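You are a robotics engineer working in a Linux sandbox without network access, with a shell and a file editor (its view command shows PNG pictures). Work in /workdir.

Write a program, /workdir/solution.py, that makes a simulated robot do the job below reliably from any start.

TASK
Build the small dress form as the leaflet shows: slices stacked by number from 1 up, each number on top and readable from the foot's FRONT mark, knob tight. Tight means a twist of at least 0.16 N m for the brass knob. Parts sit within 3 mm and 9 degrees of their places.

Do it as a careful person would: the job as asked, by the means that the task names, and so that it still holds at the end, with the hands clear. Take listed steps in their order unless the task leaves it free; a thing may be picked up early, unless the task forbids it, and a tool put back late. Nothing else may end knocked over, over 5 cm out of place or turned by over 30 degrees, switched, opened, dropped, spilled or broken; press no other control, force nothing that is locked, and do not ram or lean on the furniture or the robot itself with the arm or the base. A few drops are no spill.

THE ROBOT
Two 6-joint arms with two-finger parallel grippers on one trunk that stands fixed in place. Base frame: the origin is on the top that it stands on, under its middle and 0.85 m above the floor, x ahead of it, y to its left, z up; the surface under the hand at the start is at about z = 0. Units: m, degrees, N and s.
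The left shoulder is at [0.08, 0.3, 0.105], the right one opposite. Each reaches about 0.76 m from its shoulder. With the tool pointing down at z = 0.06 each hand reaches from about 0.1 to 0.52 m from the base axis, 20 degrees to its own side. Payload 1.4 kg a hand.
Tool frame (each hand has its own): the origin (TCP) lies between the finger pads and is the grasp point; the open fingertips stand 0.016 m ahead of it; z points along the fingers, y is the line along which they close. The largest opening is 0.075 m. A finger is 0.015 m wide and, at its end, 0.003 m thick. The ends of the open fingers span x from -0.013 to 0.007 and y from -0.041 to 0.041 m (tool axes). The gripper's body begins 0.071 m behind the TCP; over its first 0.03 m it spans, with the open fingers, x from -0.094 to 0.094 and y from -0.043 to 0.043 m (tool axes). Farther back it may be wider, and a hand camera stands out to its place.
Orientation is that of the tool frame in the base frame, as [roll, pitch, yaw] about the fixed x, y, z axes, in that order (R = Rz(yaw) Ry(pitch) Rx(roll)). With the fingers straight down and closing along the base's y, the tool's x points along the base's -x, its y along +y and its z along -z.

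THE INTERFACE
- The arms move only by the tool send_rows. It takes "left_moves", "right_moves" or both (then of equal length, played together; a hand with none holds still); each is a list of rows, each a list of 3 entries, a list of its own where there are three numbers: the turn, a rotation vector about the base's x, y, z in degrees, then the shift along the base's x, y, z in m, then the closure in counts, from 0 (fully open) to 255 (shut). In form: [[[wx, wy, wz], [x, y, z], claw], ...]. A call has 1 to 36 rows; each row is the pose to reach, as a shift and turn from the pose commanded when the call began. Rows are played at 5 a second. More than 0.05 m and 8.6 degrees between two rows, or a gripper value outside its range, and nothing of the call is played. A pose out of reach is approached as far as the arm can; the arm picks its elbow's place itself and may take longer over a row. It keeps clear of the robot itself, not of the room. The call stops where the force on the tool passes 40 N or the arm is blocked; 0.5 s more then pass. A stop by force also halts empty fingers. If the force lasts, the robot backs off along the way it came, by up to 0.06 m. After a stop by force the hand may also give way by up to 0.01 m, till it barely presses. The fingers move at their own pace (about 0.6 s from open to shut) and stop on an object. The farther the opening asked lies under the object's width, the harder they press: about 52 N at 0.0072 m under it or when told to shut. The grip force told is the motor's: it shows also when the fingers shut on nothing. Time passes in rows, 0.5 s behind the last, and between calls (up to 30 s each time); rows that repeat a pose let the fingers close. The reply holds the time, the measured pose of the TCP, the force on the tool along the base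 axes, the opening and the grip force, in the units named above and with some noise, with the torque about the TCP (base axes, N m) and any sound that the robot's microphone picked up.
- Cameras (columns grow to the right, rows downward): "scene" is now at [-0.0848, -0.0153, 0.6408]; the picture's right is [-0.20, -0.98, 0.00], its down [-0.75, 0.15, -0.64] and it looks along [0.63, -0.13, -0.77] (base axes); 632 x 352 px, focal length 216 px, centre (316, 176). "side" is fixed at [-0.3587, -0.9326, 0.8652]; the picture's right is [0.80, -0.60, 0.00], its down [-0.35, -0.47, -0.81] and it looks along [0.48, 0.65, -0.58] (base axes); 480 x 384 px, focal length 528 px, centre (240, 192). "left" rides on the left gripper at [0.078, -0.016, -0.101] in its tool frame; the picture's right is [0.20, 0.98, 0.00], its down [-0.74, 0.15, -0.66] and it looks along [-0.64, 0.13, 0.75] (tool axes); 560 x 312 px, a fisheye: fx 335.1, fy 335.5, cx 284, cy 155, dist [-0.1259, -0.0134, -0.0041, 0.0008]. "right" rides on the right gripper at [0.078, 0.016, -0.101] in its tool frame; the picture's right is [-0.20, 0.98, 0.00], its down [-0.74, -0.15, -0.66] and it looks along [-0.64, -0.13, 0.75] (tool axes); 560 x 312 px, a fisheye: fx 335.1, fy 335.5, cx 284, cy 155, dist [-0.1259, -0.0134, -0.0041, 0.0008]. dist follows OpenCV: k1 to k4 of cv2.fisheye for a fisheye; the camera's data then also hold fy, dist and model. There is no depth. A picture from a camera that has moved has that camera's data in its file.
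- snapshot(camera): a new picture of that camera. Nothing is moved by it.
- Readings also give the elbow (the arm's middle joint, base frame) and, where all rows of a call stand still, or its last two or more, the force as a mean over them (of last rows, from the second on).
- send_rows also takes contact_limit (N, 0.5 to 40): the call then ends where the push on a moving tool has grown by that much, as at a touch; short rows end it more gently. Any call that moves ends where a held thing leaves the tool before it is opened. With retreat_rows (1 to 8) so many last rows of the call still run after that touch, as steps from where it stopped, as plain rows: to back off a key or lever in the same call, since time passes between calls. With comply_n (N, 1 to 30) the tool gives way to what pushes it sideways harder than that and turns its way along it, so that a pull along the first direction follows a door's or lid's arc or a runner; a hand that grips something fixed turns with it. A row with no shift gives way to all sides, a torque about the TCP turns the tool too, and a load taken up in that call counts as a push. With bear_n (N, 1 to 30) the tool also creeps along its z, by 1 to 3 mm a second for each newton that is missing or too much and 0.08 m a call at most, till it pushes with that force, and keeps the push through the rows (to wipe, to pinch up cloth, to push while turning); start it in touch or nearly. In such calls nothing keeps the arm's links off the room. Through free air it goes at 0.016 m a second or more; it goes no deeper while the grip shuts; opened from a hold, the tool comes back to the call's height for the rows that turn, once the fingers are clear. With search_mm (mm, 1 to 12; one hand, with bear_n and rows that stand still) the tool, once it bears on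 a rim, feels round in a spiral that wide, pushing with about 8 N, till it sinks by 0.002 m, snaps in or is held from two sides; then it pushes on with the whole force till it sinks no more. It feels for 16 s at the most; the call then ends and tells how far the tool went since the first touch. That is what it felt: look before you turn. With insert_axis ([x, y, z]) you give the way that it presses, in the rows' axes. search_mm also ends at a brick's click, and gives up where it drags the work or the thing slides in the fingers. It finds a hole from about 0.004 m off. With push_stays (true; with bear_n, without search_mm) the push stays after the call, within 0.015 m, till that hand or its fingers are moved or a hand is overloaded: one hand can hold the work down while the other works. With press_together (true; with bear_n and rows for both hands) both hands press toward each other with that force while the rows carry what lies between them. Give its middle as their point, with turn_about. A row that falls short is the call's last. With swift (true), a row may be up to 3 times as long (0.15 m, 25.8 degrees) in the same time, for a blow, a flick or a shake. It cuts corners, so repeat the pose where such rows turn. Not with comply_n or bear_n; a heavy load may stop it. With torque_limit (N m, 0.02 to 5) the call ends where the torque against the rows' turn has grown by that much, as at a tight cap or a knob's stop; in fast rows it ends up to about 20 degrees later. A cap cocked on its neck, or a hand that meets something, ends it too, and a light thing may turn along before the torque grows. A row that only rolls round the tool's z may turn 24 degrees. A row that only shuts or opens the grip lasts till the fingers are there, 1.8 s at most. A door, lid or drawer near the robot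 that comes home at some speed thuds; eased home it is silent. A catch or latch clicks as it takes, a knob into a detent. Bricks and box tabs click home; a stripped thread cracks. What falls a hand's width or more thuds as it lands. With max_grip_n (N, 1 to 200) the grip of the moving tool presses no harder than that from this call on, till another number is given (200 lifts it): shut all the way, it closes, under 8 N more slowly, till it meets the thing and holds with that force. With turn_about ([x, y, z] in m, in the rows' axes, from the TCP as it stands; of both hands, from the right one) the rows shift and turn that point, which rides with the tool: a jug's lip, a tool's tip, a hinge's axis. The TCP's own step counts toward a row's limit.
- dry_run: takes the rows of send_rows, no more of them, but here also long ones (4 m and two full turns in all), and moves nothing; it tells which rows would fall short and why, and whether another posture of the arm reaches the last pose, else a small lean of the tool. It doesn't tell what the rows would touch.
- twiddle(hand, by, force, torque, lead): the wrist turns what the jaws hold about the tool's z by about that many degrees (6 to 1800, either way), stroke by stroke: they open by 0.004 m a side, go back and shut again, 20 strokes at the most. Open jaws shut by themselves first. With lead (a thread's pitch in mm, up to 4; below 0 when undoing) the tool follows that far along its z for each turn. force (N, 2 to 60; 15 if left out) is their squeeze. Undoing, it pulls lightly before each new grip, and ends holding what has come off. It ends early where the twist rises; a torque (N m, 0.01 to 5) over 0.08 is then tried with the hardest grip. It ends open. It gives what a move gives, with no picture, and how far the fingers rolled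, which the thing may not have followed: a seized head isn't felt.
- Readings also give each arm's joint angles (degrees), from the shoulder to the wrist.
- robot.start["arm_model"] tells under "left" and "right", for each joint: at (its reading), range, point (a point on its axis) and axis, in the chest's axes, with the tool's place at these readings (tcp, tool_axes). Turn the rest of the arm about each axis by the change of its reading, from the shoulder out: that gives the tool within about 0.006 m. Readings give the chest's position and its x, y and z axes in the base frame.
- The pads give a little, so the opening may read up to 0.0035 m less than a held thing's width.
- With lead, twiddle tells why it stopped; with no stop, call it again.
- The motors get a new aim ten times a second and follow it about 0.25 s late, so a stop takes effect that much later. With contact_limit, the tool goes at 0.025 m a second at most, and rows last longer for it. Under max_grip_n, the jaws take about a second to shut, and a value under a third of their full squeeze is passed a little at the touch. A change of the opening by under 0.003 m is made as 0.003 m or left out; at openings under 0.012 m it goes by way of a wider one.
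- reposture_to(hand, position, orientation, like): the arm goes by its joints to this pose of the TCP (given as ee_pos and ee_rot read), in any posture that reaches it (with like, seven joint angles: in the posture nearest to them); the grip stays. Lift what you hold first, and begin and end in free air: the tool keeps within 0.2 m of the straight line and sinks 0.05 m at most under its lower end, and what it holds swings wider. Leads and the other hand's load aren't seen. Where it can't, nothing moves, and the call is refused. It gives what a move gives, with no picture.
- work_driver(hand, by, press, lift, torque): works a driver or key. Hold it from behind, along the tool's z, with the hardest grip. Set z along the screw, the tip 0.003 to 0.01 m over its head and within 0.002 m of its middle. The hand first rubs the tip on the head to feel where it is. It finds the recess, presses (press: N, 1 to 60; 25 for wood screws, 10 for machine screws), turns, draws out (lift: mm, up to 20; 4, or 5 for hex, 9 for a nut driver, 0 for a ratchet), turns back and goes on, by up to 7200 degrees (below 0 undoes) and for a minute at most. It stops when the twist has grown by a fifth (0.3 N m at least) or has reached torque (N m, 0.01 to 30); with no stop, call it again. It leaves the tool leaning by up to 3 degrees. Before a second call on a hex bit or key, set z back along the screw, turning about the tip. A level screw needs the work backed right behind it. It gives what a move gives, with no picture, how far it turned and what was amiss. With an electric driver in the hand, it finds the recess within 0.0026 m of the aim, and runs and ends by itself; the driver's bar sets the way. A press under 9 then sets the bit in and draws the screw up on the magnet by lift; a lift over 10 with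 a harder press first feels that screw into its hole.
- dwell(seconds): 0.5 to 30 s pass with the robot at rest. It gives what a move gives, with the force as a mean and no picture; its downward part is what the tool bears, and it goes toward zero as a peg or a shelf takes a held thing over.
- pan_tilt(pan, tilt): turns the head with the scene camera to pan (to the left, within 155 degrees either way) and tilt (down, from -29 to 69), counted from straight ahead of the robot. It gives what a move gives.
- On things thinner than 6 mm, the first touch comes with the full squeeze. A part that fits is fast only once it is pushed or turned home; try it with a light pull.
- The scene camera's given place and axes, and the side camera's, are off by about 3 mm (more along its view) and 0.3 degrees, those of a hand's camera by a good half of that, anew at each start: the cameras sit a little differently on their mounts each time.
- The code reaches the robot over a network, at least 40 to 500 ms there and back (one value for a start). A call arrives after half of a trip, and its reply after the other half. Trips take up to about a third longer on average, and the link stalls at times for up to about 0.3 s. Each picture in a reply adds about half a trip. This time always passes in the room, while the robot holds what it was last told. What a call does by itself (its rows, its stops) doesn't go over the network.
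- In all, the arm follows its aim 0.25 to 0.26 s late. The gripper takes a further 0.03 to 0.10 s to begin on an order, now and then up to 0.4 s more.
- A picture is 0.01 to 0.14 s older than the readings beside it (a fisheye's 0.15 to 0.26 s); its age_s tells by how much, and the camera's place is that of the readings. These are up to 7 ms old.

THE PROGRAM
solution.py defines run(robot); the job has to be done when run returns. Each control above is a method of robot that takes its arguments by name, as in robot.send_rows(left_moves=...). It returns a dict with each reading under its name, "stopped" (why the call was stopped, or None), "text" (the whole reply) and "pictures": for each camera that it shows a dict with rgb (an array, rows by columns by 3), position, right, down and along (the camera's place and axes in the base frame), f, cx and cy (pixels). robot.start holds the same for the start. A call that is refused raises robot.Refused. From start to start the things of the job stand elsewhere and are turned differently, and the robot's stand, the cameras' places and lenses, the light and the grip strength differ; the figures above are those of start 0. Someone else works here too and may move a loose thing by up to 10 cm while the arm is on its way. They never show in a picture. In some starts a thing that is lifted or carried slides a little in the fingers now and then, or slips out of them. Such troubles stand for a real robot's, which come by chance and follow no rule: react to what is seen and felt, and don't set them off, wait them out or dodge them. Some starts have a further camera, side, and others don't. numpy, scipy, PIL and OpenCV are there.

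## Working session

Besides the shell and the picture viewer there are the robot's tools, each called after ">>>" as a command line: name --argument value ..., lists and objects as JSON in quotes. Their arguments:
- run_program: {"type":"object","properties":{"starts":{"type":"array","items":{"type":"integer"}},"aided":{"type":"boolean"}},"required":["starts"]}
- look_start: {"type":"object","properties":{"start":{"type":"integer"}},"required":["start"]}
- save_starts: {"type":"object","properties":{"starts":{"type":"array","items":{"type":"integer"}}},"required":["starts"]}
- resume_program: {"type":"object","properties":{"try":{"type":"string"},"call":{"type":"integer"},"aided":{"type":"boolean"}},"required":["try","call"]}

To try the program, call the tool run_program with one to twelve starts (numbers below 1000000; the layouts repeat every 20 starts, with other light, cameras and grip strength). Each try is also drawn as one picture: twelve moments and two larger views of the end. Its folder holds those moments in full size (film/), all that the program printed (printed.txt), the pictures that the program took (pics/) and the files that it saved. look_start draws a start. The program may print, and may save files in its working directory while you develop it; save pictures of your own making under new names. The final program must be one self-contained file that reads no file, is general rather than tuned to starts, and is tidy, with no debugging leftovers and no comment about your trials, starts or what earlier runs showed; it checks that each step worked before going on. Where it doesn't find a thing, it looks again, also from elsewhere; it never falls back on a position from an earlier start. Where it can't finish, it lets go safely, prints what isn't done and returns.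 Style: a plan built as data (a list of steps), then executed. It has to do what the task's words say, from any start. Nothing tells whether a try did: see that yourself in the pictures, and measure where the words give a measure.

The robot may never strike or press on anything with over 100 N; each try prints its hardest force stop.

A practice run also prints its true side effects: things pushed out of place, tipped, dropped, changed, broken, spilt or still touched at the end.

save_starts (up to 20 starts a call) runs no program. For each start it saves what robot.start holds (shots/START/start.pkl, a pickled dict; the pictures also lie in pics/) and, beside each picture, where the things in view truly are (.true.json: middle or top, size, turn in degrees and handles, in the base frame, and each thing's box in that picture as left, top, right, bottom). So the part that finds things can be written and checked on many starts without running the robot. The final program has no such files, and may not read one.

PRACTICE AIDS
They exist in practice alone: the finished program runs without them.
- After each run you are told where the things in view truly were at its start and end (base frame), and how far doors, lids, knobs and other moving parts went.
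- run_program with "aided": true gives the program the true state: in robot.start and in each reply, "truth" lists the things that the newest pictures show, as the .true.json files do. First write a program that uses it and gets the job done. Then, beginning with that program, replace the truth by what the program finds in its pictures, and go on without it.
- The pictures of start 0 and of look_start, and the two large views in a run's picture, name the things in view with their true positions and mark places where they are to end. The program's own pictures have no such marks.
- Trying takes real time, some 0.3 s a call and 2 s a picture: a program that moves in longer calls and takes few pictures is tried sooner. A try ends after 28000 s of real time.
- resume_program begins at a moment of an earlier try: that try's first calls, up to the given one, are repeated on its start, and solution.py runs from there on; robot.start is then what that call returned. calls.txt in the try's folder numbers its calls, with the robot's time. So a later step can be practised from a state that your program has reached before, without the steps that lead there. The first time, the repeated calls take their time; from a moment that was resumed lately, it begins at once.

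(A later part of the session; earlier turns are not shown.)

```bash
cd /workdir; cat src/60_handling.py
```

```text
# ---------------------------------------------------------------- looking for things and moving them

SIDES = {"left": ([0.13, -0.08], [0.47, 0.49]), "right": ([0.13, -0.49], [0.47, 0.06])}
PATCHES = np.array([[x, y] for x in (0.2, 0.38) for y in (-0.38, -0.13, 0.13, 0.38)])
LEANING_VIEWS = [(0.03, 30, (0, 45, 90)), (0.05, 55, (90, 45, 0)), (0.17, 55, (0, 45, 90)), (0.29, 55, (90, 45, 10))]
RISE = 0.05             # how far above its place a thing is carried to and from
PUSH = 0.06             # how far the fingers go to push a thing
SPARE_PLACES = np.array([[x, y, MAT] for x in (0.24, 0.31, 0.38) for y in (-0.36, -0.29, -0.22, 0.22, 0.29, 0.36)])


def grasp_of(thing, heading, lean, depth):
    """Tool poses in a thing's own axes, with the fingertips so deep under its top."""
    angle = np.radians(lean)
    tips = 0.016 * np.cos(angle) + 0.007 * np.abs(np.sin(angle))
    behind = 0.008 * np.sin(angle)
    return [0, thing.bulge, 0] + (tips - depth)[..., None] * UP - behind[..., None] * ahead(heading), tool(heading, lean)


def rising(R):
    """The way up that keeps between the fingers' planes."""
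    return unit(UP - R[..., 1] * R[..., 2:, 1])


class Bench(Space):
    """Knows where the things are, and moves the loose ones about."""

    def __init__(self, bot):
        super().__init__(bot)
        self.fixed, self.lost = {"foot", "block"}, {}
        self.blocked = []       # tool poses at which the fingers did not get around a thing

    def arm_for(self, p):
        return self.bot.left if p[1] > 0 else self.bot.right

    def look_over(self, arm, low, high, count):
        self.park(self.other(arm))
        arm.grip(OPEN)
        views = []
        for q in self.vantages(arm, level_grid(low, high, 0.03, 0.02).reshape(-1, 3), count):
            self.travel(arm, q)
            views.append(arm.look())
        return views

    def remember(self, views, low, high, dropped=None):
        """Note what views show between two corners."""
        found, held = recognise(views, low, high, dropped), [arm.held.name for arm in self.bot.arms if arm.held is not None]
        spine = None if "spine" in [*self.things, *held] else find_spine(views, low, high)
        if spine is not None:
            self.things.update(spine=spine, block=block_under(spine, views))
            self.unknown = []
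        for name, thing in found.items():
            taken = any(np.linalg.norm((thing.p - other.p) * [1, 1, 2]) < 0.015 for other in self.things.values() if other.name != name)
            if not taken and name not in held and (name not in self.things or name not in self.fixed and thing.support > 0.8):
                self.things[name] = thing
        note("found", {name: round(float(thing.support), 2) for name, thing in found.items()})

    def survey(self, side):
        """Calibrate an arm on its side of the bench, with the foot's underside as the common zero, and see what is there."""
        arm, (low, high) = getattr(self.bot, side), SIDES[side]
        views = self.look_over(arm, low, high, 16)
        leaning = [self.peer(arm, np.array([0.3, 0.0, z]), -arm.side * heading, [lean])
                   for z, lean, headings in LEANING_VIEWS for heading in headings]
        calibrate(arm, views + leaning)
        views += leaning[:3]
        foot = recognise(views, [0.15, -0.15], [0.42, 0.12]).get("foot")
        if foot is None:
            raise Trouble("the foot was not found")
        grounded = foot.moved(-foot.bottom()[2] * UP, np.eye(3))
        if np.linalg.norm(self.things.setdefault("foot", grounded).p - grounded.p) > 0.018:
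            self.things["foot"] = grounded      # it has been moved since the other hand saw it
            self.relook(self.other(arm), "foot", self.other(arm).true.azimuth(foot.p))
        shift = self.things["foot"].p * [1, 1, 0] - foot.bottom()
        arm.correct(arm.errors + np.r_[np.zeros(12), shift * 1e3, 0, 0])
        for view in views:
            view.p = view.p + shift
        self.remember(views, low, high)
        note("survey", side, arm.errors, "shift", shift * 1e3, "foot", foot.p * 1e3, yaw_of(foot.R), foot.support)

    def search(self, name):
        """Look for a thing around its last place, then patch by patch."""
        if name in self.things:
            self.lost[name] = self.things.pop(name).p
        last = self.lost.get(name, PATCHES[4])[:2]
        for middle in [last, *sorted(PATCHES, key=lambda patch: np.linalg.norm(patch - last))]:
            low, high = np.maximum(middle - 0.13, [0.06, -0.54]), np.minimum(middle + 0.13, [0.55, 0.53])
            self.remember(self.look_over(self.arm_for(middle), low, high, 6), low, high, name if name in self.lost else None)
            if name in self.things:
                return
        raise Trouble("the %s was not found" % name)

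    def relook(self, arm, name, heading):
        """Look at a loose thing from just above it; if it has gone, find it again and give False."""
        thing = self.things[name]
        self.park(self.other(arm))
        arm.grip(OPEN)
        views = [self.peer(arm, thing.p, heading, [0, 20, -15])]
        spread = [0.01, 0.01, 0.002, 0, 0, 0.2] if thing.tilt() < 4 else [0.004, 0.004, 0.002, 0.05, 0.05, 0.1]
        seen = max((fit(thing, views, spread, reaches) for reaches in ((12, 8, 5, 3, 2, 2), (5, 3, 2, 2))),
                   key=lambda guess: guess.support)
        note("relook", name, "%.2f" % seen.support, seen.p * 1e3, "%.1f" % yaw_of(seen.R), "by", (seen.p - thing.p) * 1e3, thing=seen)
        if seen.support < 0.56:
            self.search(name)
            return False
        upright = readable(seen, views)
        seen.face_down = upright.face_down = bool(seen.mark) and lettering(upright, views) < BLANK
        self.things[name] = seen if seen.face_down else upright
        return self.things[name].R[:, 0] @ thing.R[:, 0] > 0

    def take(self, arm, thing, grasp):
        """Pick a thing up with the tool at a pose given in the thing's axes."""
        p, R = thing.p + thing.R @ grasp[0], thing.R @ grasp[1]
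        arm.grip(thing.gape())
        self.reach(arm, p + RISE * rising(R), R)
        arm.way_out = p + RISE * rising(R), R
        arm.move(p, R, step=0.008, settle=True)
        note("at", thing.name, (arm.pose()[0] - p) * 1e3)
        if arm.gap() > 0.004:
            self.blocked.append((p, R))
            raise Trouble("the fingers did not get around the %s" % thing.name)
        self.grip(arm, thing)
        self.back_off(arm)

    def grip(self, arm, thing):
        """Shut the fingers on a thing, which they centre and square up."""
        if abs(arm.grip(0, rows=4) + 0.001 - thing.size[1]) > 0.004:
            raise Trouble("the fingers missed the %s" % thing.name)
        held = arm.hold(thing)
        note("grip", thing.name, arm.width(), held.p * 1e3)
        square = turn(np.cross(held.R[:, 2], unit(held.R[:, 2] * [1, 0, 1])))
        arm.held = held.moved(held.middle() * [1, 0, 1] - square @ held.middle(), square)
        arm.origin, arm.load = self.things.pop(thing.name), thing.weight

    def back_off(self, arm):
        way_out, arm.way_out = arm.way_out, None
        arm.move(*way_out, step=0.012)

    def gauge(self, arm):
        """See how far a thing has slid up or down in the fingers."""
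        thing = arm.carried()
        seen = locate(thing, arm.look(), [0.0003, 0.0003, 0.002, 0.003, 0.003, 0.003], [0], range(-9, 5))
        note("gauge", seen.name, "%.2f" % seen.support, (seen.p - thing.p) * 1e3, thing=seen)
        if seen.support > 0.62:
            arm.hold(thing.moved((seen.p - thing.p) * UP, np.eye(3)))

    def release(self, arm):
        """Open the fingers and give what they held, placed on the bench."""
        thing = arm.carried()
        arm.held, arm.load = None, 0.0
        arm.follow([arm.joints()])
        arm.grip(thing.gape())
        return thing

    def put(self, arm, goal):
        """Set what a hand holds down so that it lies like goal."""
        self.reach(arm, *arm.holding(goal.p + RISE * UP, goal.R))
        arm.way_out = arm.holding(goal.p + RISE * UP, goal.R)
        arm.move(*arm.holding(goal.p + 0.005 * UP, goal.R), step=0.01, settle=True)
        levels = np.arange(-0.004, -goal.bottom()[2] - 0.009, -0.004)
        level = arm.lower(lambda level: arm.holding(goal.p + level * UP, goal.R), levels, 0.003)
        thing = self.release(arm)
        note("put", goal.name, (thing.p - goal.p) * 1e3)
        self.things[goal.name] = goal.at(np.r_[thing.p[:2], goal.p[2] + level * (level < -0.005)], goal.R)
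        self.back_off(arm)

    def shed(self, arm, lean):
        """Let go of what a hand holds at a lean, as low as it can over a free place."""
        hand = arm.hand_balls(OPEN)
        height = MAT + 0.004 - np.min(hand[:, :3] @ tool(0.0, lean)[2] - hand[:, 3])
        x, y, heading = combinations(np.arange(0.18, 0.42, 0.03), np.arange(-0.2, 0.37, 0.03) * arm.side, np.arange(0, 360, 15))
        p, R = np.c_[x, y, 0 * x + height], tool(heading, lean + 0 * x)
        landing = p * [1, 1, 0] + (0.025 * ahead(heading) if lean < 0 else 0)
        room = np.minimum(self.gaps(landing + MAT * UP) - arm.held.size[0] / 2, 0.04)
        options = np.flatnonzero(room > min(room.max() - 0.01, 0.015))
        gaps = np.min([self.room_at(arm, p[options] + rise * UP, R[options], width=OPEN, floor=-1)[1] for rise in (0, RISE)], 0)
        best = options[np.argmax(np.minimum(gaps, 0.03) + 0.3 * room[options] + 0.002 * self.chance.random(len(options)))]
        note("shed", p[best], heading[best], room[best], gaps.max())
        self.reach(arm, p[best] + RISE * UP, R[best])
        arm.way_out = arm.pose()
        arm.move(p[best], R[best], step=0.01)
        self.lost[self.release(arm).name] = landing[best]
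        self.back_off(arm)

    def room_over(self, arm, thing, p, R, floor):
        """The least gaps around a hand that comes down to tool poses for a thing, and above a floor."""
        return np.min([self.room_at(arm, p + rise * rising(R), R, floor=z, width=thing.gape(), but=[thing.name])[1]
                       for rise, z in [(0, -1), (RISE / 2, -1), (RISE, -1), (0, floor - 0.008)]], 0)

    def grasps(self, arm, thing):
        """The roomiest grasps of a thing, best first: their merits, and their tool poses in its axes before and
        after the fingers shut. These differ where level fingers right a tall thing that leans."""
        leaning = thing.tilt() > 8
        headings, leans, depths, righting = combinations(*thing.ways_to_grasp(), range(1 + (leaning and thing.tall() and not thing.fallen())))
        depths = np.where(righting, depths.max(), depths)
        at, axes = grasp_of(thing, headings, leans, depths)
        roll = turn(-(righting * (ahead(headings + 90) @ thing.R[2]))[:, None] * ahead(headings))
        middle = -thing.size[2] / 2 * UP
        picks, turns = middle + np.einsum("nij,nj->ni", roll, at - middle), roll @ axes
        p, R = thing.p + picks @ thing.R.T, thing.R @ turns
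        merits = np.minimum(self.room_over(arm, thing, p, R, 0.002 if leaning else thing.bottom()[2]), 0.008)
        merits -= (2e-4 if thing.fallen() else 4e-5) * (np.abs(leans) - np.abs(leans).min())
        merits -= 0.001 * righting + 0.3 * (depths.max() - depths) + 0.002 * np.abs(R[:, 2, 1])
        for where, turned in self.blocked:
            merits -= 0.006 * (np.linalg.norm(p - where, axis=1) + 0.03 * np.linalg.norm(R - turned, axis=(1, 2)) < 0.01)
        best = np.argsort(-merits)[:24]
        return merits[best], (picks[best], turns[best]), (at[best], axes[best])

    def transfer(self, arm, thing, p, yaw):
        """The roomiest way for an arm to set a thing upright at p, turned as near to yaw as may be: its merit,
        the grasp and the thing as it would then lie."""
        merits, (picks, turns), (at, axes) = self.grasps(arm, thing)
        options = []
        for miss in np.arange(0, 360, 15.0):
            R, off = yawed(yaw + miss), abs(wrap(miss, thing.period()))
            putting = self.room_over(arm, thing, p + at @ R.T, R @ axes, p[2] - thing.size[2])
            total = merits + np.minimum(putting - 0.005, 0) - 0.006 * (off > 0) - 4e-5 * off
            options.append((total.max(), (picks[np.argmax(total)], turns[np.argmax(total)]), thing.at(p, R)))
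        return max(options, key=lambda option: option[0])

    def stand_up(self, name):
        """Take a fallen part from above, tilt it toward upright and let it drop onto its end."""
        thing = self.things[name]
        arm = self.arm_for(thing.p)
        self.park(self.other(arm))
        merits, (picks, turns), _ = self.grasps(arm, thing)
        note("stand up", name, merits[0], lean_of(turns[0][2]))
        if merits[0] < -0.03:
            raise Trouble("no way to take hold of the %s" % name)
        if self.relook(arm, name, heading_of(thing.R @ turns[0])):
            self.take(arm, self.things[name], (picks[0], turns[0]))
            self.shed(arm, np.sign(lean_of(turns[0][2])) * 58.0)

    def lay_flat(self, arm, name):
        """Push a flat part off what it leans on, at its rim and toward free room."""
        thing = self.things[name]
        self.park(self.other(arm))
        arm.grip(0.012)
        way, heading, lean = combinations(np.arange(0, 360, 20), np.arange(0, 360, 30), [0, 25, 45, -20])
        push, R, half = ahead(way), tool(heading, lean), thing.size * [0.5, 0.5, 0]
        rim = thing.middle() - unit(push @ thing.R * half) * half @ thing.R.T
        start, downhill = rim - 0.016 * R[..., 2] - 0.02 * push, push @ unit(thing.R[:, 2] * [1, 1, 0])
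        gaps = np.min([self.room_at(arm, p, R, but=[name], floor=0.004)[1]
                       for p in (start + RISE * UP, start, start + PUSH / 2 * push, start + PUSH * push)], 0)
        room = self.gaps(thing.middle() * [1, 1, 0] + (PUSH - 0.01) * push + MAT * UP, [name]) - thing.size[0] / 2
        merits = np.minimum(gaps, 0.006) + 0.3 * np.minimum(room, 0.02) + 0.004 * downhill - 5e-5 * np.abs(lean)
        best = np.argmax(merits - (downhill < -0.1) - ((R[..., 2] * push).sum(1) < -0.1))
        note("lay flat", name, arm.name, way[best], heading[best], lean[best], "gap %.1f room %.1f downhill %.2f" % (gaps[best] * 1e3, room[best] * 1e3, downhill[best]))
        if gaps[best] < -0.01:
            raise Trouble("no way to get at the %s" % name)
        self.reach(arm, start[best] + RISE * UP, R[best])
        for p, step in ((start[best], 0.008), (start[best] + PUSH * push[best], 0.004)):
            arm.way_out = p + RISE * UP, R[best]
            arm.move(p, R[best], step)
        self.back_off(arm)
        self.search(name)

    def pulls_out(self, arm, name, place):
        """If a ring is hemmed in, take it by its wall and set it down at a place; gives whether it was."""
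        thing = self.things[name]
        self.park(self.other(arm))
        plain = self.grasps(arm, thing)[0][0]
        if plain > 0.0025 or not thing.walls():
            return False
        options = [self.transfer(arm, wall, place, yaw_of(wall.R)) for wall in thing.walls()]
        side = np.argmax([merit for merit, _, _ in options])
        merit, grasp, goal = options[side]
        if merit < plain + 0.003:
            return False
        note("pull out", name, "plain %.1f" % (plain * 1e3), [float(round(o[0] * 1e3, 1)) for o in options], wrap(heading_of(thing.walls()[side].R @ grasp[1])))
        if self.relook(arm, name, heading_of(thing.walls()[side].R @ grasp[1])):
            self.take(arm, self.things[name].walls()[side], grasp)
            self.put(arm, goal)
            self.search(name)
        return True

    def carry(self, name, p, yaw):
        """Move a thing to p with whichever arm suits, turning it toward yaw; from an awkward place, to a better one first."""
        thing, near = self.things[name], self.arm_for(self.things[name].p)
        spare = sorted(SPARE_PLACES[self.gaps(SPARE_PLACES, [name]) > thing.size[0] / 2 + 0.01] + thing.size[2] * UP,
                       key=lambda place: np.linalg.norm(place - thing.p))
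        if spare and self.pulls_out(near, name, spare[0]):
            return
        options = []
        for arm, place, cost in [(near, p, 0), (self.other(near), p, 0), *[(near, place, 0.008) for place in spare[:4]]]:
            self.park(self.other(arm))
            merit, grasp, goal = self.transfer(arm, thing, place, yaw)
            options.append((merit - cost, arm, grasp, goal))
            if merit > -0.012:
                break
        merit, arm, grasp, goal = max(options, key=lambda option: option[0])
        if merit < -0.008 and thing.tilt() > 8 and not thing.tall():
            return self.lay_flat(near, name)
        if merit < -0.03:
            raise Trouble("no way to take hold of the %s" % name)
        heading = heading_of(thing.R @ grasp[1])
        note("carry", name, arm.name, "merit %.1f" % (merit * 1e3), "heading %.0f" % wrap(heading), "lean %.0f" % -np.degrees(np.arcsin((self.things[name].R @ grasp[1])[2, 0])), "roll %.0f" % np.degrees(np.arcsin((self.things[name].R @ grasp[1])[2, 1])), "to yaw %.0f" % yaw_of(goal.R))
        if self.relook(arm, name, heading):
            self.take(arm, self.things[name], grasp)
            self.put(arm, goal)
```

```bash
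cd /workdir; cat src/70_building.py
```

```text
# ---------------------------------------------------------------- building the dress form

SOCKET = 0.028          # depth of the foot's socket
PLAY_ON_STUD = 0.0035   # of a part's hole
LEAN = 57.0             # of a hand that threads: its body then passes beside the spine
KNOB_GRASP = np.array(52.0), 0.017      # lean and depth
STROKE = 80.0           # degrees that the wrist can turn the knob in one go
MOST_TURNS = 11         # after which the knob cannot have caught the thread
SEATED = 0.1            # N m by which the twist grows when the knob meets the cap
TIGHT = 0.22            # N m to which it is then tightened
DRAG = 0.13             # N m of the joints' friction that show in the reading
PRESS = 9.0             # N with which the foot is held down meanwhile
TIPS = np.array([0.005, 0.0, 0.016])    # where the fingers touch it, in tool axes
DIPS = np.array([[-1.5, -1.5, 0], [-3, -3, -1], [0, 0, -1], [1, -3, 0], [-3, 1, 0], [2, 2, 0]])     # mm, tried in turn
STAGES = np.array([[x, y, 0] for x in (0.15, 0.165, 0.41) for y in (0.03, 0.06, 0.0, 0.09, -0.04)])


class Builder(Bench):
    """The steps of the job. The right hand does all the work on the spine.

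    A part taken from above cannot pass down the tall spine. So each is first laid on the knob, which
    serves as a stand until its own turn comes, and is then taken again with a leaning hand.
    """

    def __init__(self, bot):
        super().__init__(bot)
        self.hand, self.stacked = bot.right, []
        self.offsets = [np.zeros(3)]        # from where the right hand holds parts to where the left camera sees them

    def heading(self):
        """The way along the foot in which the hand points when it works on the spine."""
        return 60 + wrap(yaw_of(self.things["foot"].R) - 60, 180)

    def grasp_heading(self, part):
        """The way in a part's own axes in which the hand points when it threads it; round parts leave it the roomier side."""
        return self.heading() - yaw_of(self.things["foot"].R) - 15 * part.round()

    def draw_spine(self):
        """Take the spine out of its block."""
        arm = self.hand
        if "spine" not in self.things:
            self.search("spine")
        self.relook(arm, "foot", self.heading() - 45)
        spine = self.things["spine"]
        azimuth = arm.true.azimuth(spine.p)
        heading = azimuth + wrap(yaw_of(self.things["block"].R) - azimuth, 90)
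        p, R = spine.bottom() + 0.102 * UP - 0.008 * ahead(heading), tool(heading, 62.0)
        self.reach(arm, p - 0.07 * ahead(heading), R)
        seen = locate(spine, arm.look(), [0.002, 0.002, 0, 0.003, 0.003, 0], ups=[0])
        note("sight", "%.2f" % seen.support, (seen.p - spine.p) * 1e3, thing=seen)
        if seen.support < 0.5:
            self.lost["spine"] = self.things.pop("spine").p
            raise Trouble("the spine has gone from its place")
        self.things["spine"] = spine.at(seen.p, yawed(heading))
        arm.way_out, p = arm.pose(), p + seen.p - spine.p
        arm.move(p, R, step=0.012, settle=True)
        self.grip(arm, self.things["spine"])
        arm.held.bare = spine.size[2]
        for rise, step in ((0.018, 0.004), (0.036, 0.005), (0.11, 0.01)):
            arm.move(p + rise * UP, R, step)
            note("   drawn", (arm.pose()[0] - p - rise * UP) * 1e3, self.bot.reading["right_force"])
            if rise < 0.04 and (p - arm.pose()[0])[2] + rise > 0.01:
                arm.move(p, R, step)
                self.lost["spine"] = self.release(arm).p
                raise Trouble("the spine jams in its block")
        arm.way_out = None

    def watch_end(self):
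        """Let the left camera tell how the held spine stands over the socket; gives whether that was no news."""
        foot, spine = self.things["foot"], self.hand.carried()
        views = [self.peer(self.bot.left, foot.p + 0.02 * UP, heading, [20, 35, 5]) for heading in (-45, -125)]
        pairs = [(locate(foot, view, [0.003, 0.003, 0.003, 0, 0, 0.02]),
                  locate(spine, view, [0.004, 0.004, 0.003, 0.04, 0.04, 0.02], ups=range(-42, 16, 3))) for view in views]
        if max(hole.support for hole, _ in pairs) < 0.6:
            self.lost["foot"] = self.things.pop("foot").p
            raise Trouble("the foot has gone from its place")
        end, top = (foot.p + triangulated(views, foot.p, [seen.bottom() + up * seen.R[:, 2] - hole.p for hole, seen in pairs])
                    for up in (0, 0.08))
        axes = turn(np.cross(spine.R[:, 2], unit(top - end))) @ spine.R
        self.hand.hold(spine.at(end + spine.size[2] * axes[:, 2], axes))
        note("watch", ["%.2f %.2f" % (a.support, b.support) for a, b in pairs], "end", (end - spine.bottom()) * 1e3, "turn", np.degrees(rotvec(axes @ spine.R.T)), thing=self.hand.carried())
        return np.linalg.norm(end - spine.bottom()) < 0.005 and min(seen.support for _, seen in pairs) > 0.6

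    def sees_planted(self, spine):
        """Whether the top of the held spine is as low as it is when the spine stands on the socket's floor."""
        view = self.peer(self.bot.left, spine.p, -30, [55, 62])
        self.park(self.bot.left)
        seen = locate(spine.topmost(), view, [0.003, 0.003, 0.003, 0.02, 0.02, 0.03], ups=range(-6, 34, 3))
        note("planted", "%.2f" % seen.support, (seen.p - spine.p) * 1e3, thing=seen)
        return seen.support > 0.6 and seen.p[2] - spine.p[2] < SOCKET / 2

    def plant(self):
        """Tilt the spine so that a corner dips into the foot's socket, slide that to the socket's corner and right it."""
        arm = self.hand
        if "spine" in self.fixed:
            return
        if "foot" not in self.things:
            self.search("foot")
        if arm.held is None:
            self.draw_spine()
        socket, axes = self.things["foot"].p, yawed(self.heading())
        planted = SPINE.at(socket + (SPINE.size[2] - SOCKET) * UP, axes)

        def pose(bottom, tilt=0.0):
            R = axes @ turn(np.radians(tilt) * np.array([-1, 1, 0]))
            return arm.holding(socket + axes @ bottom / 1e3 + arm.held.size[2] * R[:, 2], R)

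        def depth():
            return socket[2] - arm.carried().bottom()[2]

        self.park(self.bot.left)
        self.reach(arm, *pose([0, 0, 60]))
        for offset in DIPS:
            for height in (50, 15, 15, 15, 15):
                arm.way_out = pose([0, 0, 60])
                arm.move(*pose([0, 0, height]), step=0.01, settle=True)
                if self.watch_end() and height < 50:
                    break
            else:
                raise Trouble("the spine's end was not seen over the socket")
            self.park(self.bot.left)
            end, push = arm.held.bottom(), axes @ [0.5, 0.5, -0.5]
            arm.move(*pose(offset + [-2.5, -2.5, 7], 8), step=0.01, settle=True)
            arm.bear(arm.line(*pose(offset + [-2.5, -2.5, -3], 8), 0.001))
            note("   dip", (arm.carried().bottom() - socket) @ axes * 1e3)
            arm.bear(arm.line(*pose(offset + [4, 4, -4], 8), 0.0005), push, end, linger=0)
            note("   slid", (arm.carried().bottom() - socket) @ axes * 1e3)
            arm.bear(arm.line(*pose(offset + [2, 2, -10]), 0.002), push, end)
            note("insert", offset, (arm.carried().bottom() - socket) @ axes * 1e3)
            if depth() > 0.005:
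                arm.bear(arm.line(*pose(offset + [1, 1, -SOCKET * 1e3]), 0.001), -0.5 * UP, end)
                note("   depth %.1f" % (depth() * 1e3))
                if depth() > 0.02 and self.sees_planted(planted):
                    break
            arm.bear(arm.line(*pose(offset + [0, 0, 15]), 0.002))
        else:
            raise Trouble("the spine did not go into the socket")
        self.release(arm)
        self.things["spine"] = planted
        self.fixed.add("spine")
        self.withdraw()

    def behind(self, p, R):
        """A pose of the open hand clear of the spine, behind one that is around it and easier on the wrist."""
        return p - 0.075 * unit(R[:, 2] * [1, 1, 0]) + 0.01 * UP, yawed(-8.0) @ R

    def withdraw(self):
        self.hand.way_out = self.behind(*self.hand.pose())
        self.back_off(self.hand)

    def find_all(self):
        for part in STACK + [KNOB]:
            if part.name not in self.things:
                self.search(part.name)

    def room_to_take(self, name, p, headings):
        """The gaps around a leaning hand that takes a part off the knob, if that stands at p."""
        R = tool(headings, LEAN + 0 * headings)
        return self.room_at(self.hand, p + 0.036 * UP, R, width=OPEN, but=["knob", name], floor=-1)[1]

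    def stage(self, name):
        """The freest place and heading for taking a part off the knob, the present place if that will do."""
        place, swing = combinations(np.arange(len(STAGES)), [15, -10, 40])
        p = STAGES[place.astype(int)]
        heading = self.hand.true.azimuth(p) + swing
        self.park(self.bot.left)
        free = np.minimum(self.room_to_take(name, p, heading), self.gaps(p + 0.01 * UP, but=["knob", name]) - 0.05)
        best = np.argmax(np.minimum(free, 0.012) + 0.008 * (np.linalg.norm((p - self.things["knob"].p)[:, :2], axis=1) < 0.012))
        return p[best], heading[best]

    def lay_out(self, name):
        """Get a part onto the knob (the knob: onto the bench), turned so that the leaning hand can take it."""
        for _ in range(12):
            if not {name, "knob"} <= set(self.things):
                self.find_all()
            place, heading = self.stage(name)
            part, knob = self.things[name], self.things["knob"]
            yaw = heading - self.grasp_heading(part)
            off = wrap(yaw_of(part.R) - yaw, part.period())
            handy = abs(off) < 12 or abs(off) < 35 and self.room_to_take(name, place[None], np.array([heading + off]))[0] > 0.008
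            on_knob = part is knob or np.linalg.norm(part.bottom() - knob.p) < 0.012
            if knob.fallen() or part.fallen():
                self.stand_up("knob" if knob.fallen() else name)
            elif np.linalg.norm(knob.bottom() - place) > 0.012 and (part is knob or not on_knob):
                self.carry("knob", place + knob.size[2] * UP, 0.0)
            elif not on_knob:
                arm = self.arm_for(part.p)
                if self.relook(arm, "knob", arm.true.azimuth(knob.p)):
                    self.carry(name, self.things["knob"].p + part.size[2] * UP, yaw)
            elif not handy:
                self.carry(name, knob.p + part.size[2] * UP, yaw)
            elif self.relook(self.hand, name, heading + off):
                part = self.things[name]
                part.R = part.R @ yawed(wrap(yaw_of(part.R) - yaw, part.period()) - yaw_of(part.R) + yaw)
                return
        raise Trouble("the %s could not be laid out" % name)

    def fetch(self, name):
        """Take a part with a leaning hand, its number on top."""
        for _ in range(4):
            self.lay_out(name)
            part = self.things[name]
            grasp = KNOB_GRASP if name == "knob" else (np.array(LEAN), min(part.size[2] + 0.001, 0.015))
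            self.take(self.hand, part, grasp_of(part, self.grasp_heading(part), *grasp))
            if not part.face_down:
                return
            self.shed(self.hand, LEAN - 120)      # tipped well past upright, it falls on over
        raise Trouble("the %s lies on its face" % name)

    def on_spine(self, level, swing=0.0, aside=(0, 0, 0)):
        """The hand's pose that has the held part's underside at a level above the spine's shoulder."""
        foot, top = self.things["foot"], self.things["spine"].p
        axis = unit(top - foot.p + SOCKET * UP)
        R = turn(np.cross(UP, axis)) @ yawed(swing) @ foot.R
        return self.hand.holding(top + (level + self.hand.held.size[2]) * axis + foot.R @ aside, R)

    def watch_top(self):
        """Let both hands' cameras tell where the spine's top is under the held part; gives how far off it is."""
        spine, part = self.things["spine"], self.hand.carried()
        views = [self.hand.look(), self.peer(self.bot.left, spine.p + 0.012 * UP, -30, [55, 62])]
        self.hand.mask(views[1])
        seen = locate(part.moved(np.median(self.offsets, 0), np.eye(3)), views[1],
                      [0.001, 0.001, 0.002, 0.01, 0.01, 0.01], (-2, 0, 2), (-2, 0, 2))
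        self.offsets.append(seen.p - part.p)
        tops = [locate(spine, view, [0.002, 0.002, 0.002, 0.01, 0.01, 0.03]) for view in views]
        if max(top.support for top in tops) < 0.45:
            raise Trouble("the spine is not where it should stand")
        for view in views:
            view.p[2] = spine.p[2]
        miss = triangulated(views, spine.p, np.array([tops[0].p - part.bottom(), tops[1].p - seen.bottom()]) * [1, 1, 0])
        spine.p = np.r_[(part.bottom() + miss)[:2], spine.p[2]]
        note("miss", miss * 1e3, "top", (spine.p - self.things["foot"].p)[:2] * 1e3, "%.2f %.2f %.2f" % (seen.support, tops[0].support, tops[1].support), (seen.p - part.p) * 1e3, thing=part)
        note("spine", thing=spine)
        return np.linalg.norm(miss)

    def thread(self, name, level):
        """Take a part and bring it over the stud, down to a level."""
        arm, foot, spine = self.hand, self.things["foot"], self.things["spine"]
        self.fetch(name)
        spine.p = np.r_[foot.p[:2], spine.p[2]]
        over = self.on_spine(STUD + arm.held.size[1] / 2 + 0.006 - arm.held.size[2] / 2)
        self.reach(arm, *over)
        self.gauge(arm)
        arm.way_out = over
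        for guess in (0, 0, 0.003, -0.003):
            for _ in range(3):
                arm.move(*self.on_spine(STUD + 0.007), step=0.01, settle=True)
                if self.watch_top() < 0.0022:
                    break
            spine.p = spine.p + guess * foot.R[:, 0]
            reached = arm.lower(self.on_spine, np.arange(0.006, level - 0.008, -0.006), 0.005)
            if level < reached < 0.006:
                for aside in (PLAY_ON_STUD, -PLAY_ON_STUD, 0):
                    arm.bear(arm.line(*self.on_spine(0.006, aside=[aside, aside, 0]), 0.001))
                reached = arm.lower(self.on_spine, [-0.005, level - 0.006], 0.005)
            for swing in (4.0, -4.0):
                if level < reached < 0.006:
                    note("   swing", swing)
                    arm.bear(arm.line(*self.on_spine(level - 0.003, swing), 0.002))
                    reached = arm.lower(self.on_spine, [level - 0.006], 0.005)
            if reached < level:
                return
            arm.bear(arm.line(*self.on_spine(STUD + 0.007), 0.003))
        raise Trouble("the %s did not go onto the spine" % name)

    def seated(self):
        """The next part as it lies when it is stacked."""
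        part, foot = STACK[len(self.stacked)], self.things["foot"]
        return part.at(foot.p + sum(other.size[2] for other in self.stacked + [part]) * UP, foot.R)

    def sees_seated(self, part):
        """Whether a part that left the fingers has slid down the spine."""
        self.park(self.bot.left)
        view = self.peer(self.hand, part.p, self.heading() - 20, [45, 35, 57])
        seen = locate(part, view, [0.002, 0.002, 0.002, 0.01, 0.01, 0.03])
        note("seated?", part.name, "%.2f" % seen.support, (seen.p - part.p) * 1e3, thing=seen)
        return seen.support > 0.72

    def stack(self, name):
        """Thread a part onto the spine and slide it down onto the one before."""
        if name in self.fixed:
            return
        arm, spine, part = self.hand, self.things["spine"], self.seated()
        seat = part.bottom()[2] - spine.p[2]
        if name in self.things or not self.sees_seated(part):
            self.thread(name, -0.005)
            levels = np.linspace(-0.012, seat - 0.01, int(-seat / 0.045) + 2)[1:]
            reached = arm.lower(self.on_spine, levels, 0.012)
            note("   seat %.1f" % ((reached - seat) * 1e3))
            if reached > seat + 0.005 or arm.width() < part.size[1] - 0.006:
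                raise Trouble("the %s stuck on the spine" % name)
            self.release(arm)
            arm.way_out = self.behind(*arm.pose())
        self.things[name] = part
        self.stacked.append(part)
        self.fixed.add(name)
        spine.bare = min(-seat - part.size[2], 0.2)
        spine.parts = [part.moved(-spine.R.T @ np.r_[part.p[:2], spine.p[2]], spine.R.T) for part in self.stacked]
        if arm.way_out is not None:
            self.back_off(arm)

    def set_knob(self):
        """Set the knob on the stud."""
        if "knob" in self.fixed:
            return
        self.thread("knob", 0.0105)
        self.release(self.hand)
        self.things["knob"] = KNOB.at(self.stacked[-1].p + (KNOB.size[2] + 0.004) * UP, np.eye(3))
        self.fixed.add("knob")
        self.withdraw()

    def at_knob(self, swing=0.0):
        """The hand's pose around the knob on the stud."""
        knob = self.things["knob"]
        p, R = grasp_of(knob, np.array(self.heading() + swing), *KNOB_GRASP)
        return knob.p + p, R

    def swing(self):
        return wrap(yaw_of(self.hand.pose()[1] @ self.at_knob()[1].T))

    def swing_to(self, last, step, **options):
        """Swing the hand about the knob, step degrees a row."""
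        first = self.swing()
        swings = np.linspace(first, last, int(abs(last - first) / step) + 2)[1:]
        aims = np.array([self.hand.true.solve(*self.at_knob(swing)) for swing in swings])
        if self.hand.room(aims).min() < 0:
            raise Trouble("the right hand cannot reach")
        self.hand.follow(aims, **options)

    def resists(self, last, step, torque):
        """Turn the knob; gives whether its twist grew by a torque before the hand got to a swing."""
        if abs(self.hand.grip(0, rows=4) - KNOB.size[1]) > 0.004:
            raise Trouble("the fingers missed the knob")
        try:
            self.swing_to(last, step, torque_limit=torque)
            resisted = self.bot.reading["right_moment"][2] > torque + DRAG
        except Trouble:
            resisted = "torque" in str(self.bot.reading["stopped"])
            if not resisted:
                raise
        note("   turned to %.1f" % self.swing(), resisted, self.bot.reading["right_moment"], self.bot.reading["right_force"])
        self.hand.grip(KNOB.gape())
        return resisted

    def steady(self):
        """Hold the foot down with the left fingertips, so that it cannot turn along with the knob."""
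        arm, foot = self.bot.left, self.things["foot"]
        self.park(self.hand)
        arm.grip(0.012)
        p, R = grasp_of(foot, *combinations(self.heading() + np.arange(150, 211, 10), [50]), foot.boss)
        p = p + foot.p + 0.41 * foot.size[0] * ahead(self.heading())
        gaps = np.min([self.room_at(arm, p + rise * UP, R, but=["foot"], floor=-1)[1] for rise in (0, 0.015)], 0)
        p, R = p[np.argmax(gaps)], R[np.argmax(gaps)]
        note("steady", gaps * 1e3)
        way_out = p + 0.015 * UP - 0.03 * R[:, 2], R
        self.reach(arm, *way_out)
        arm.way_out = way_out
        arm.move(p + 0.006 * UP, R, step=0.01)
        arm.bear(arm.line(p, R, 0.002), -0.3 * PRESS * UP, TIPS)
        self.press()
        note("   pressed", (arm.pose()[0] - p) * 1e3, self.bot.reading["left_force"])
        if abs(arm.pose()[0][2] - p[2]) > 0.007:
            raise Trouble("the fingers missed the foot")

    def press(self):
        self.bot.left.bear([self.bot.left.aim], -PRESS * UP, TIPS, linger=0)

    def screw(self):
        """Turn the knob on, stroke by stroke, until it meets the cap; then tighten it slowly."""
        arm, misses = self.hand, 0
        swings = [swing for swing in np.arange(-STROKE, 1, 5) if arm.room(arm.true.solve(*self.at_knob(swing))) > 1]
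        first, middle, last = max(swings), np.mean(swings), min(swings)
        note("strokes", first, last)
        self.steady()
        arm.grip(KNOB.gape())
        self.reach(arm, *self.behind(*self.at_knob(middle)))
        arm.way_out = self.behind(*self.at_knob(middle))
        arm.move(*self.at_knob(middle), step=0.012)
        for _ in range(int(MOST_TURNS * 360 / (first - last))):
            self.swing_to(first, 8.0)
            if self.resists(last, 3.5, SEATED):
                self.press()
                self.swing_to(middle + 15, 8.0, settle=True)
                if self.resists(middle, 0.5, TIGHT):
                    return
                misses += 1
                if misses > 3:
                    break
        raise Trouble("the knob did not get tight")

    def recover(self):
        """Get both hands out of where they are, lay down the part they hold, and park them."""
        for arm in self.bot.arms:
            if arm.held is not None and arm.width() < arm.held.size[1] - 0.006:
                self.lost[arm.held.name] = arm.pose()[0]
                arm.held, arm.load = None, 0.0
            if arm.held is None:
                arm.grip(arm.width() + 0.016)
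            if arm.way_out is not None:
                self.back_off(arm)
        for arm in sorted(self.bot.arms, key=lambda arm: arm.held is not None):
            if arm.held is not None and arm.held.name != "spine":
                self.put(arm, arm.origin)
            if arm.held is None:
                self.park(arm)

    def give_up(self):
        """Lay down whatever is still in a hand, the spine on its side."""
        for arm in self.bot.arms:
            if arm.held is not None:
                self.shed(arm, lean_of(arm.held.R[:, 2]) - 90 * (arm.held.name == "spine"))
        self.recover()
```

```bash
cd /workdir; cat src/80_plan.py src/45_finding.py src/50_planning.py
```

```text
# ---------------------------------------------------------------- the plan

PLAN = [("survey", "right"), ("survey", "left"), ("plant",), ("find_all",), *[("stack", part.name) for part in STACK],
        ("set_knob",), ("screw",), ("recover",)]
ATTEMPTS = 5


def works(builder, step):
    """Try a step once; gives whether it worked, and prints why if it did not."""
    try:
        getattr(builder, step[0])(*step[1:])
    except (Trouble, ValueError, builder.bot.robot.Refused) as trouble:
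        print("%s: %s" % (" ".join(step), trouble))
        return False
    return True


def achieves(builder, step):
    """Try a step until it works, getting both hands free between the attempts."""
    for _ in range(ATTEMPTS):
        if works(builder, step):
            return True
        if not any(works(builder, ("recover",)) for _ in range(ATTEMPTS)):
            break
    return False


def run(robot):
    builder = Builder(Bot(robot))
    for done, step in enumerate(PLAN):
        if not achieves(builder, step):
            works(builder, ("give_up",))
            print("Not done:", ", ".join(map(" ".join, PLAN[done:])))
            return
    print("The dress form is built and its knob is tight.")


# ---------------------------------------------------------------- finding the parts

# Length, width and bulge of the slices in mm, from number 1 up.
SLICES = [(90, 58, 1), (87, 56, 2), (82, 54, 2), (75, 50, 1), (69, 46, 0), (62, 42, 0), (65, 49, -1),
          (72, 53, -2), (78, 58, -4), (80, 54, -2), (86, 48, 0), (94, 42, 1), (68, 34, 1)]
FOOT = Thing("foot", [0.156, 0.116, 0.018], boss=0.018, mark=[0, -0.038])
SPINE = Spine("spine", [0.012, 0.012, 0.253], weight=1.4)
BLOCK = Block("block", [0.032, 0.032, 0.048])       # in which the spine stands at first
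KNOB = Knob("knob", [0.029, 0.029, 0.0235], weight=0.9)
STACK = [Thing("column", [0.032, 0.032, 0.030]), Thing("hem", [0.096, 0.059, 0.009]),
         *[Thing("slice %d" % (i + 1), [length / 1e3, width / 1e3, 0.012], bulge / 1e3, mark=[0.017, 0])
           for i, (length, width, bulge) in enumerate(SLICES)],
         Thing("neck", [0.026, 0.026, 0.020]), Thing("cap", [0.033, 0.033, 0.009])]
ROLLERS = {part.name: part for part in STACK + [KNOB] if part.tall()}     # these can fall on their sides
MAT = 0.008
PITCH = 0.002
BLANK = 0.04        # less fine detail than this is no lettering


def level_grid(low, high, pitch, z):
    xs, ys = (np.arange(a, b, pitch) for a, b in zip(low, high))
    return np.stack(np.broadcast_arrays(xs[:, None], ys, z), -1)


def mosaic(views, points):
    """Logarithms of the colours on a grid of points, from the views that see them best; and where any does."""
    total, weights = 0, 1e-9
    for view in views:
        weight = view.quality(points)[..., None] ** 2
        total = total + weight * np.log(view.sample(view.project(points)) + 8)
        weights = weights + weight
    return (total / weights).astype(np.float32), cv2.erode(weights[..., 0], np.ones((13, 13))) > 1e-4


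def ring_mean(image, inner, outer):
    radius = np.hypot(*np.mgrid[-8:9, -8:9]) * PITCH
    ring = (radius >= inner) & (radius <= outer)
    return cv2.filter2D(image, -1, ring / ring.sum())


def peaks(scores, grids, least, most):
    """The points of level grids at which the scores peak, the highest first."""
    scores, grids = np.array(scores), np.array(grids)
    best = scores.max(0)
    i, j = np.nonzero((best == cv2.dilate(best, np.ones((9, 9)))) & (best > least))
    return grids[scores.argmax(0)[i, j], i, j][np.argsort(-best[i, j])[:most]]


def spots(views, low, high):
    """Places that look like a hole, dark in an even ring, and places that look like brass."""
    grids, holes, brass = [level_grid(low, high, PITCH, z) for z in np.arange(0.01, 0.06, 0.009)], [], []
    for grid in grids:
        colour, seen = mosaic(views, grid)
        grey = colour.mean(2)
        around = ring_mean(grey, 0.0095, 0.012)
        uneven = np.sqrt(np.maximum(ring_mean(grey ** 2, 0.0095, 0.012) - around ** 2, 0))
        holes.append(seen * (around - uneven - ring_mean(grey, 0, 0.005)))
        brass.append(seen * ring_mean(colour @ np.float32([-0.5, 1.5, -1]), 0, 0.014))
    return peaks(holes, grids, 0.3, 45), peaks(brass[1:3], grids[1:3], 0.4, 3)


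def best_views(views, point, count=8):
    quality = np.array([view.quality(point[None])[0] for view in views])
    return [views[i] for i in np.argsort(-quality)[:count] if quality[i] > 0]


def lettering(thing, views):
    """How much fine detail there is where the thing's lettering should be."""
    patch = level_grid(np.subtract(thing.mark, 0.008), np.add(thing.mark, 0.008), 0.001, -thing.boss)
    grey = mosaic(views, thing.p + patch @ thing.R.T)[0].mean(2)
    return (grey - cv2.blur(grey, (7, 7))).std()


def readable(thing, views):
    """A thing, turned end for end if its lettering is on the other side."""
    ways = [thing, thing.at(thing.p, thing.R @ QUARTERS[2])]
    return max(ways, key=lambda way: lettering(way, views)) if thing.mark else thing


def support_of(thing, views):
    miss, contrast, _ = compare(thing, views, 3)
    return np.sum(np.exp(-0.25 * miss ** 2) * (contrast > 8)) / max(len(miss), 14)


def parts_around(hole, views, dropped):
    """The parts whose outlines best go with a hole, fitted. Rings and a dropped part may lean steeply."""
    axes = (yawed(yaw_of(hole.R)) if hole.tilt() < 9 else hole.R) @ QUARTERS
    guesses = [part.at(hole.p, R) for part in [FOOT] + STACK for R in axes[:4 if part.bulge else 2]]
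    guesses = [guess for guess in guesses
               if -0.008 < guess.bottom()[2] < 0.036 and (guess.round() or guess.tilt() < 20 or guess.name == dropped)]
    guesses.sort(key=lambda guess: -support_of(guess, views[:4]))
    spread = UPRIGHT if hole.tilt() < 4 else ANY_WAY
    return [fit(readable(guess, views), views, spread, (4, 3, 2, 2)) for guess in guesses[:4]]


def on_its_side(part, views, low, high):
    """Fits of a tall round part, lying, to the patches between two corners that stand out."""
    grid = level_grid(low, high, PITCH, MAT / 2 + part.size[0] / 2)
    colour, seen = mosaic(views, grid)
    standing_out = np.linalg.norm(cv2.GaussianBlur(colour, None, 3) - cv2.GaussianBlur(colour, None, 8), axis=2)
    fits = []
    for spot in peaks([seen * standing_out], [grid], 0.05, 16):
        near = best_views(views, spot, 5)
        for R in yawed(np.arange(0, 360, 30.0)) @ turn([0, np.pi / 2, 0]):
            fits.append(fit(part.at(spot + R[:, 2] * part.size[2] / 2, R), near, [0.01, 0.01, 0.004, 0.02, 0.02, 0.3], (10, 7, 5, 3, 2, 2)))
    note("lying", [("%.2f" % f.support, f.middle() * 1e3) for f in sorted(fits, key=lambda f: -f.support)[:4]])
    return [guess for guess in fits
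            if guess.support > 0.65 and abs(guess.middle()[2] - grid[0, 0, 2]) < MAT and to_fixtures(guess.middle()) > 0.01]


def recognise(views, low, high, dropped=None):
    """The parts with a hole, and the knob, that the views show between two corners, by name."""
    holes, brass = spots(views, low, high)
    fits = on_its_side(ROLLERS[dropped], views, low, high) if dropped in ROLLERS else []
    for spot in holes:
        near = best_views(views, spot)
        hole = max((fit(Hole("hole", [HOLE] * 3).at(spot, yawed(yaw)), near, ANY_WAY) for yaw in (0.0, 30.0, 60.0)),
                   key=lambda hole: hole.support)
        if hole.support > 0.4:
            fits += parts_around(hole, near, dropped)
    for spot in brass:
        fits += [fit(KNOB.at(spot * [1, 1, 0] + z * UP, np.eye(3)), best_views(views, spot), UPRIGHT, (8, 6, 4, 3, 2, 2))
                 for z in (0.024, 0.032)]
    found = {}
    for part in sorted(fits, key=lambda part: -part.support):
        taken = any(np.linalg.norm(part.p - other.p) < 0.015 for other in found.values())
        if part.support > 0.5 and part.name not in found and not taken:
            found[part.name] = part
    return found


def find_spine(views, low, high):
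    """The spine standing between two corners: even between two upright edges, from wherever it is seen."""
    grid, total, weights = level_grid(low, high, 0.003, 0.0), 0, 12
    axis = grid[..., None, :] + np.linspace(0.06, 0.16, 6)[:, None] * UP
    for view in views:
        across = unit(np.cross(axis - view.p, UP))
        colours = [view.sample(view.project(axis + aside * across).reshape(len(grid), -1, 2)).reshape(axis.shape)
                   for aside in (-0.011, -0.0035, 0.0035, 0.011)]
        left, within, right = np.sqrt(np.linalg.norm(np.diff(colours, axis=0), axis=-1))
        seen = view.sees(axis)
        total, weights = total + (seen * (np.minimum(left, right) - within)).sum(2), weights + seen.sum(2)
    guesses = [SPINE.at(spot + (MAT + SPINE.size[2]) * UP, yawed(yaw))
               for spot in peaks([total / weights], [grid], 0, 4) for yaw in (0.0, 30.0, 60.0)]
    fits = [fit(guess, views, [0.005, 0.005, 0, 0.005, 0.005, 0.2]) for guess in guesses]
    return max((spine for spine in fits if spine.support > 0.65), key=lambda spine: spine.support, default=None)


def block_under(spine, views):
    """The block in which the spine stands; its wide faces tell best how both are turned."""
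    top = np.r_[spine.p[:2], BLOCK.size[2]]
    fits = [fit(BLOCK.at(top, yawed(yaw_of(spine.R) + off)), best_views(views, top), [0.003, 0.003, 0.003, 0, 0, 0.2])
            for off in (0, 15, -15)]
    best = max(fits, key=lambda block: block.support)
    note("block", "%.2f" % best.support, yaw_of(best.R), yaw_of(spine.R))
    return BLOCK.at(top, best.R if best.support > 0.5 else yawed(yaw_of(spine.R)))


# ---------------------------------------------------------------- free paths

EFFORT = np.array([1.0, 1.0, 1.0, 0.6, 0.6, 0.4])       # how much a degree of each joint counts on a path
BODY = [[0.0, 0.0, 0.05, 0.7], [0.06, 0.3, 0.075, 0.18], [0.06, -0.3, 0.075, 0.18]]     # neck and shoulders, as posts
BENCH = np.array([[-0.15, -0.56], [0.54, 0.51]])        # corners of the work area; things may stand around it
HEADROOM = 0.42                                         # above this, the arms may leave the work area
FLOOR = 0.035                                           # paths stay above whatever lies on the bench
CORNERS = [[0.43, y, 0.12, 0.3] for y in (-0.48, 0.48)]  # left alone until they have been looked at

# Boxes (lower and upper corner) around the fixtures at the work area's edge: a bin, a press with its
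# bed, anvil, ram and lever, and the tray of a machine.
FIXTURES = np.array([[[-0.2, -0.7, -1], [0.17, -0.465, 0.1]], [[0.3, -0.7, -1], [0.6, -0.47, 0.023]],
                     [[0.325, -0.7, -1], [0.435, -0.477, 0.043]], [[0.35, -0.7, -1], [0.6, -0.508, 0.25]],
                     [[0.3, -0.7, 0.25], [0.39, -0.51, 0.34]], [[0.245, -0.7, 0.32], [0.335, -0.505, 0.435]],
                     [[0.488, -0.363, -1], [0.6, -0.252, 0.028]]])


def to_fixtures(points):
    """From each point to the nearest fixture; negative inside one."""
    outside = np.maximum(FIXTURES[:, 0] - points[..., None, :], points[..., None, :] - FIXTURES[:, 1])
    return (np.linalg.norm(np.maximum(outside, 0), axis=-1) + np.minimum(outside.max(-1), 0)).min(-1)


class Space:
    """What the arms keep clear of: the bench, the things on it, the surroundings and each other."""

    def __init__(self, bot):
        self.bot, self.things, self.unknown = bot, {}, CORNERS
        self.chance = np.random.default_rng(0)

    def other(self, arm):
        return self.bot.right if arm is self.bot.left else self.bot.left

    def gaps(self, points, but=()):
        """From each point to the nearest thing or to the surroundings."""
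        posts = np.vstack(BODY + self.unknown + [thing.posts() for name, thing in self.things.items() if name not in but])
        aside = np.linalg.norm(points[..., None, :2] - posts[:, :2], axis=-1) - posts[:, 2]
        above = points[..., None, 2] - posts[:, 3]
        to_posts = np.where((aside > 0) & (above > 0), np.hypot(aside, above), np.maximum(aside, above)).min(-1)
        inside = np.minimum(points[..., :2] - BENCH[0], BENCH[1] - points[..., :2]).min(-1)
        return np.min([to_posts, to_fixtures(points), np.maximum(inside, points[..., 2] - HEADROOM)], 0)

    def clearance(self, arm, qs, width=None, but=(), floor=FLOOR):
        """The least gap at each set of joint angles."""
        centres, radii = arm.balls(np.atleast_2d(qs), arm.width() if width is None else width)
        other = self.other(arm)
        theirs, their_radii = other.balls(other.aim[None], other.width())
        to_other = (np.linalg.norm(centres[:, :, None] - theirs[0], axis=3) - their_radii).min(2) - 0.02
        return (np.min([self.gaps(centres, but), to_other, centres[..., 2] - floor], 0) - radii).min(1)

    def room_at(self, arm, p, R, **how):
        """Joint angles and clearances of many tool poses; minus one for those out of reach."""
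        qs, gaps = arm.true.solve(p, R), np.full(len(p), -1.0)
        reached = arm.room(qs) > 4
        if reached.any():
            gaps[reached] = self.clearance(arm, qs[reached], **how)
        return qs, gaps

    def route(self, arm, goal, margin):
        """A free path to joint angles: the lowest plain one, else from two random trees that grow toward each other."""
        ends = np.array([arm.aim, goal])
        at_ends = self.clearance(arm, ends) - 0.003

        def toward(a, b):
            """The free part of a straight path, and whether that is all of it."""
            qs = np.linspace(a, b, int(np.abs((b - a) * EFFORT).max() / 2) + 2)
            away = np.linalg.norm((qs[:, None] - ends) * EFFORT, axis=2)
            free = self.clearance(arm, qs) > np.minimum(margin, (at_ends + 0.0006 * away).min(1))
            return qs[:None if free.all() else max(free.argmin(), 1)], free.all()

        def grow(tree, target):
            path = min(tree, key=lambda path: np.linalg.norm((path[-1] - target) * EFFORT))
            qs, arrived = toward(path[-1], target)
            tree.append(np.vstack([path, qs[1:]]))
            return arrived

        p, R = arm.true.forward(ends)
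        for rise in (0, 0.03, 0.06, 0.1):
            stops = np.vstack([ends[0], arm.true.solve(p + rise * UP, R, ends), goal]) if rise else ends
            if arm.room(stops).min() > 0:
                legs = [toward(a, b) for a, b in zip(stops, stops[1:])]
                if all(arrived for _, arrived in legs):
                    return np.vstack([qs for qs, _ in legs])
        trees, target = [[ends[:1]], [ends[1:]]], goal
        for attempt in range(300):
            first, second = trees[attempt % 2], trees[1 - attempt % 2]
            grow(first, target)
            if grow(second, first[-1][-1]):
                break
            target = ends[0] + self.chance.uniform(-0.2, 1.2) * (goal - ends[0])
            target = np.clip(target + self.chance.normal(size=6) * self.chance.uniform(5, 35), *arm.range)
        else:
            return None
        path = np.vstack([trees[0][-1], trees[1][-1][::-1]])
        for _ in range(40):
            a, b = np.sort(self.chance.integers(len(path), size=2))
            qs, arrived = toward(path[a], path[b])
            path = np.vstack([path[:a], qs, path[b + 1:]]) if arrived else path
        return path

    def travel(self, arm, goal, settle=False):
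        if arm.room(goal) < 1:
            raise Trouble("the %s hand cannot reach" % arm.name)
        arm.trim = np.zeros(6)
        for margin in (0.025, 0.014):
            path = self.route(arm, goal, margin)
            if path is not None:
                return arm.follow([*path[2:-1:2], goal], settle)
        note("stuck", arm.aim, goal, self.clearance(arm, np.array([arm.aim, goal])))
        raise Trouble("no free path for the %s arm" % arm.name)

    def reach(self, arm, p, R, settle=False):
        self.travel(arm, arm.true.solve(p, R), settle)

    def park(self, arm):
        p, R = np.array([0.27, 0.3 * arm.side, 0.17]), tool(0.0, 10.0)
        if np.linalg.norm(arm.pose()[0] - p) > 0.03:
            self.reach(arm, p, R)

    def peer(self, arm, point, heading, leans):
        """A close view of a point, from as near to a heading as the hand has room."""
        swing, lean, far = combinations([0, 10, -10, 20, -20, 30, -30, 45, -45, 90, -90, 180], leans, [0.075, 0.1, 0.13])
        R = tool(heading + swing, lean)
        qs, gaps = self.room_at(arm, point + 0.02 * R[..., 0] - far[:, None] * R[..., 2], R)
        self.travel(arm, qs[np.argmax(np.minimum(gaps, 0.015))])
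        return arm.look()

    def vantages(self, arm, points, count):
        """Postures from which the camera sees the points steeply, closely and from all sides."""
        eye, need, chosen = copy.copy(arm.eye), np.ones(len(points)), []
        for sector in np.linspace(-1, 1, count) * min(100, 18 * count):
            targets = points[self.chance.choice(len(points), 300, p=need / need.sum())]
            swing, lean, roll, far = self.chance.uniform([-35, -30, -0.3, 0.16], [35, 20, 0.3, 0.28], (300, 4)).T
            R = tool(arm.true.azimuth(targets) + sector + swing, lean) @ turn(roll[:, None] * [1, 0, 0])
            p = targets - R @ arm.mount[0] - far[:, None] * (R @ unit(np.array([-0.4, 0, 1])))
            qs, gaps = self.room_at(arm, p, R)
            options = []
            for q in qs[gaps > 0.03][:40]:
                eye.p, eye.R = arm.camera(q, arm.errors)
                options.append((eye.quality(points), q))
            if options:
                quality, q = max(options, key=lambda option: option[0] @ need)
                need = need * (1 - 0.7 * quality)
                chosen.append(q)
        return chosen
```

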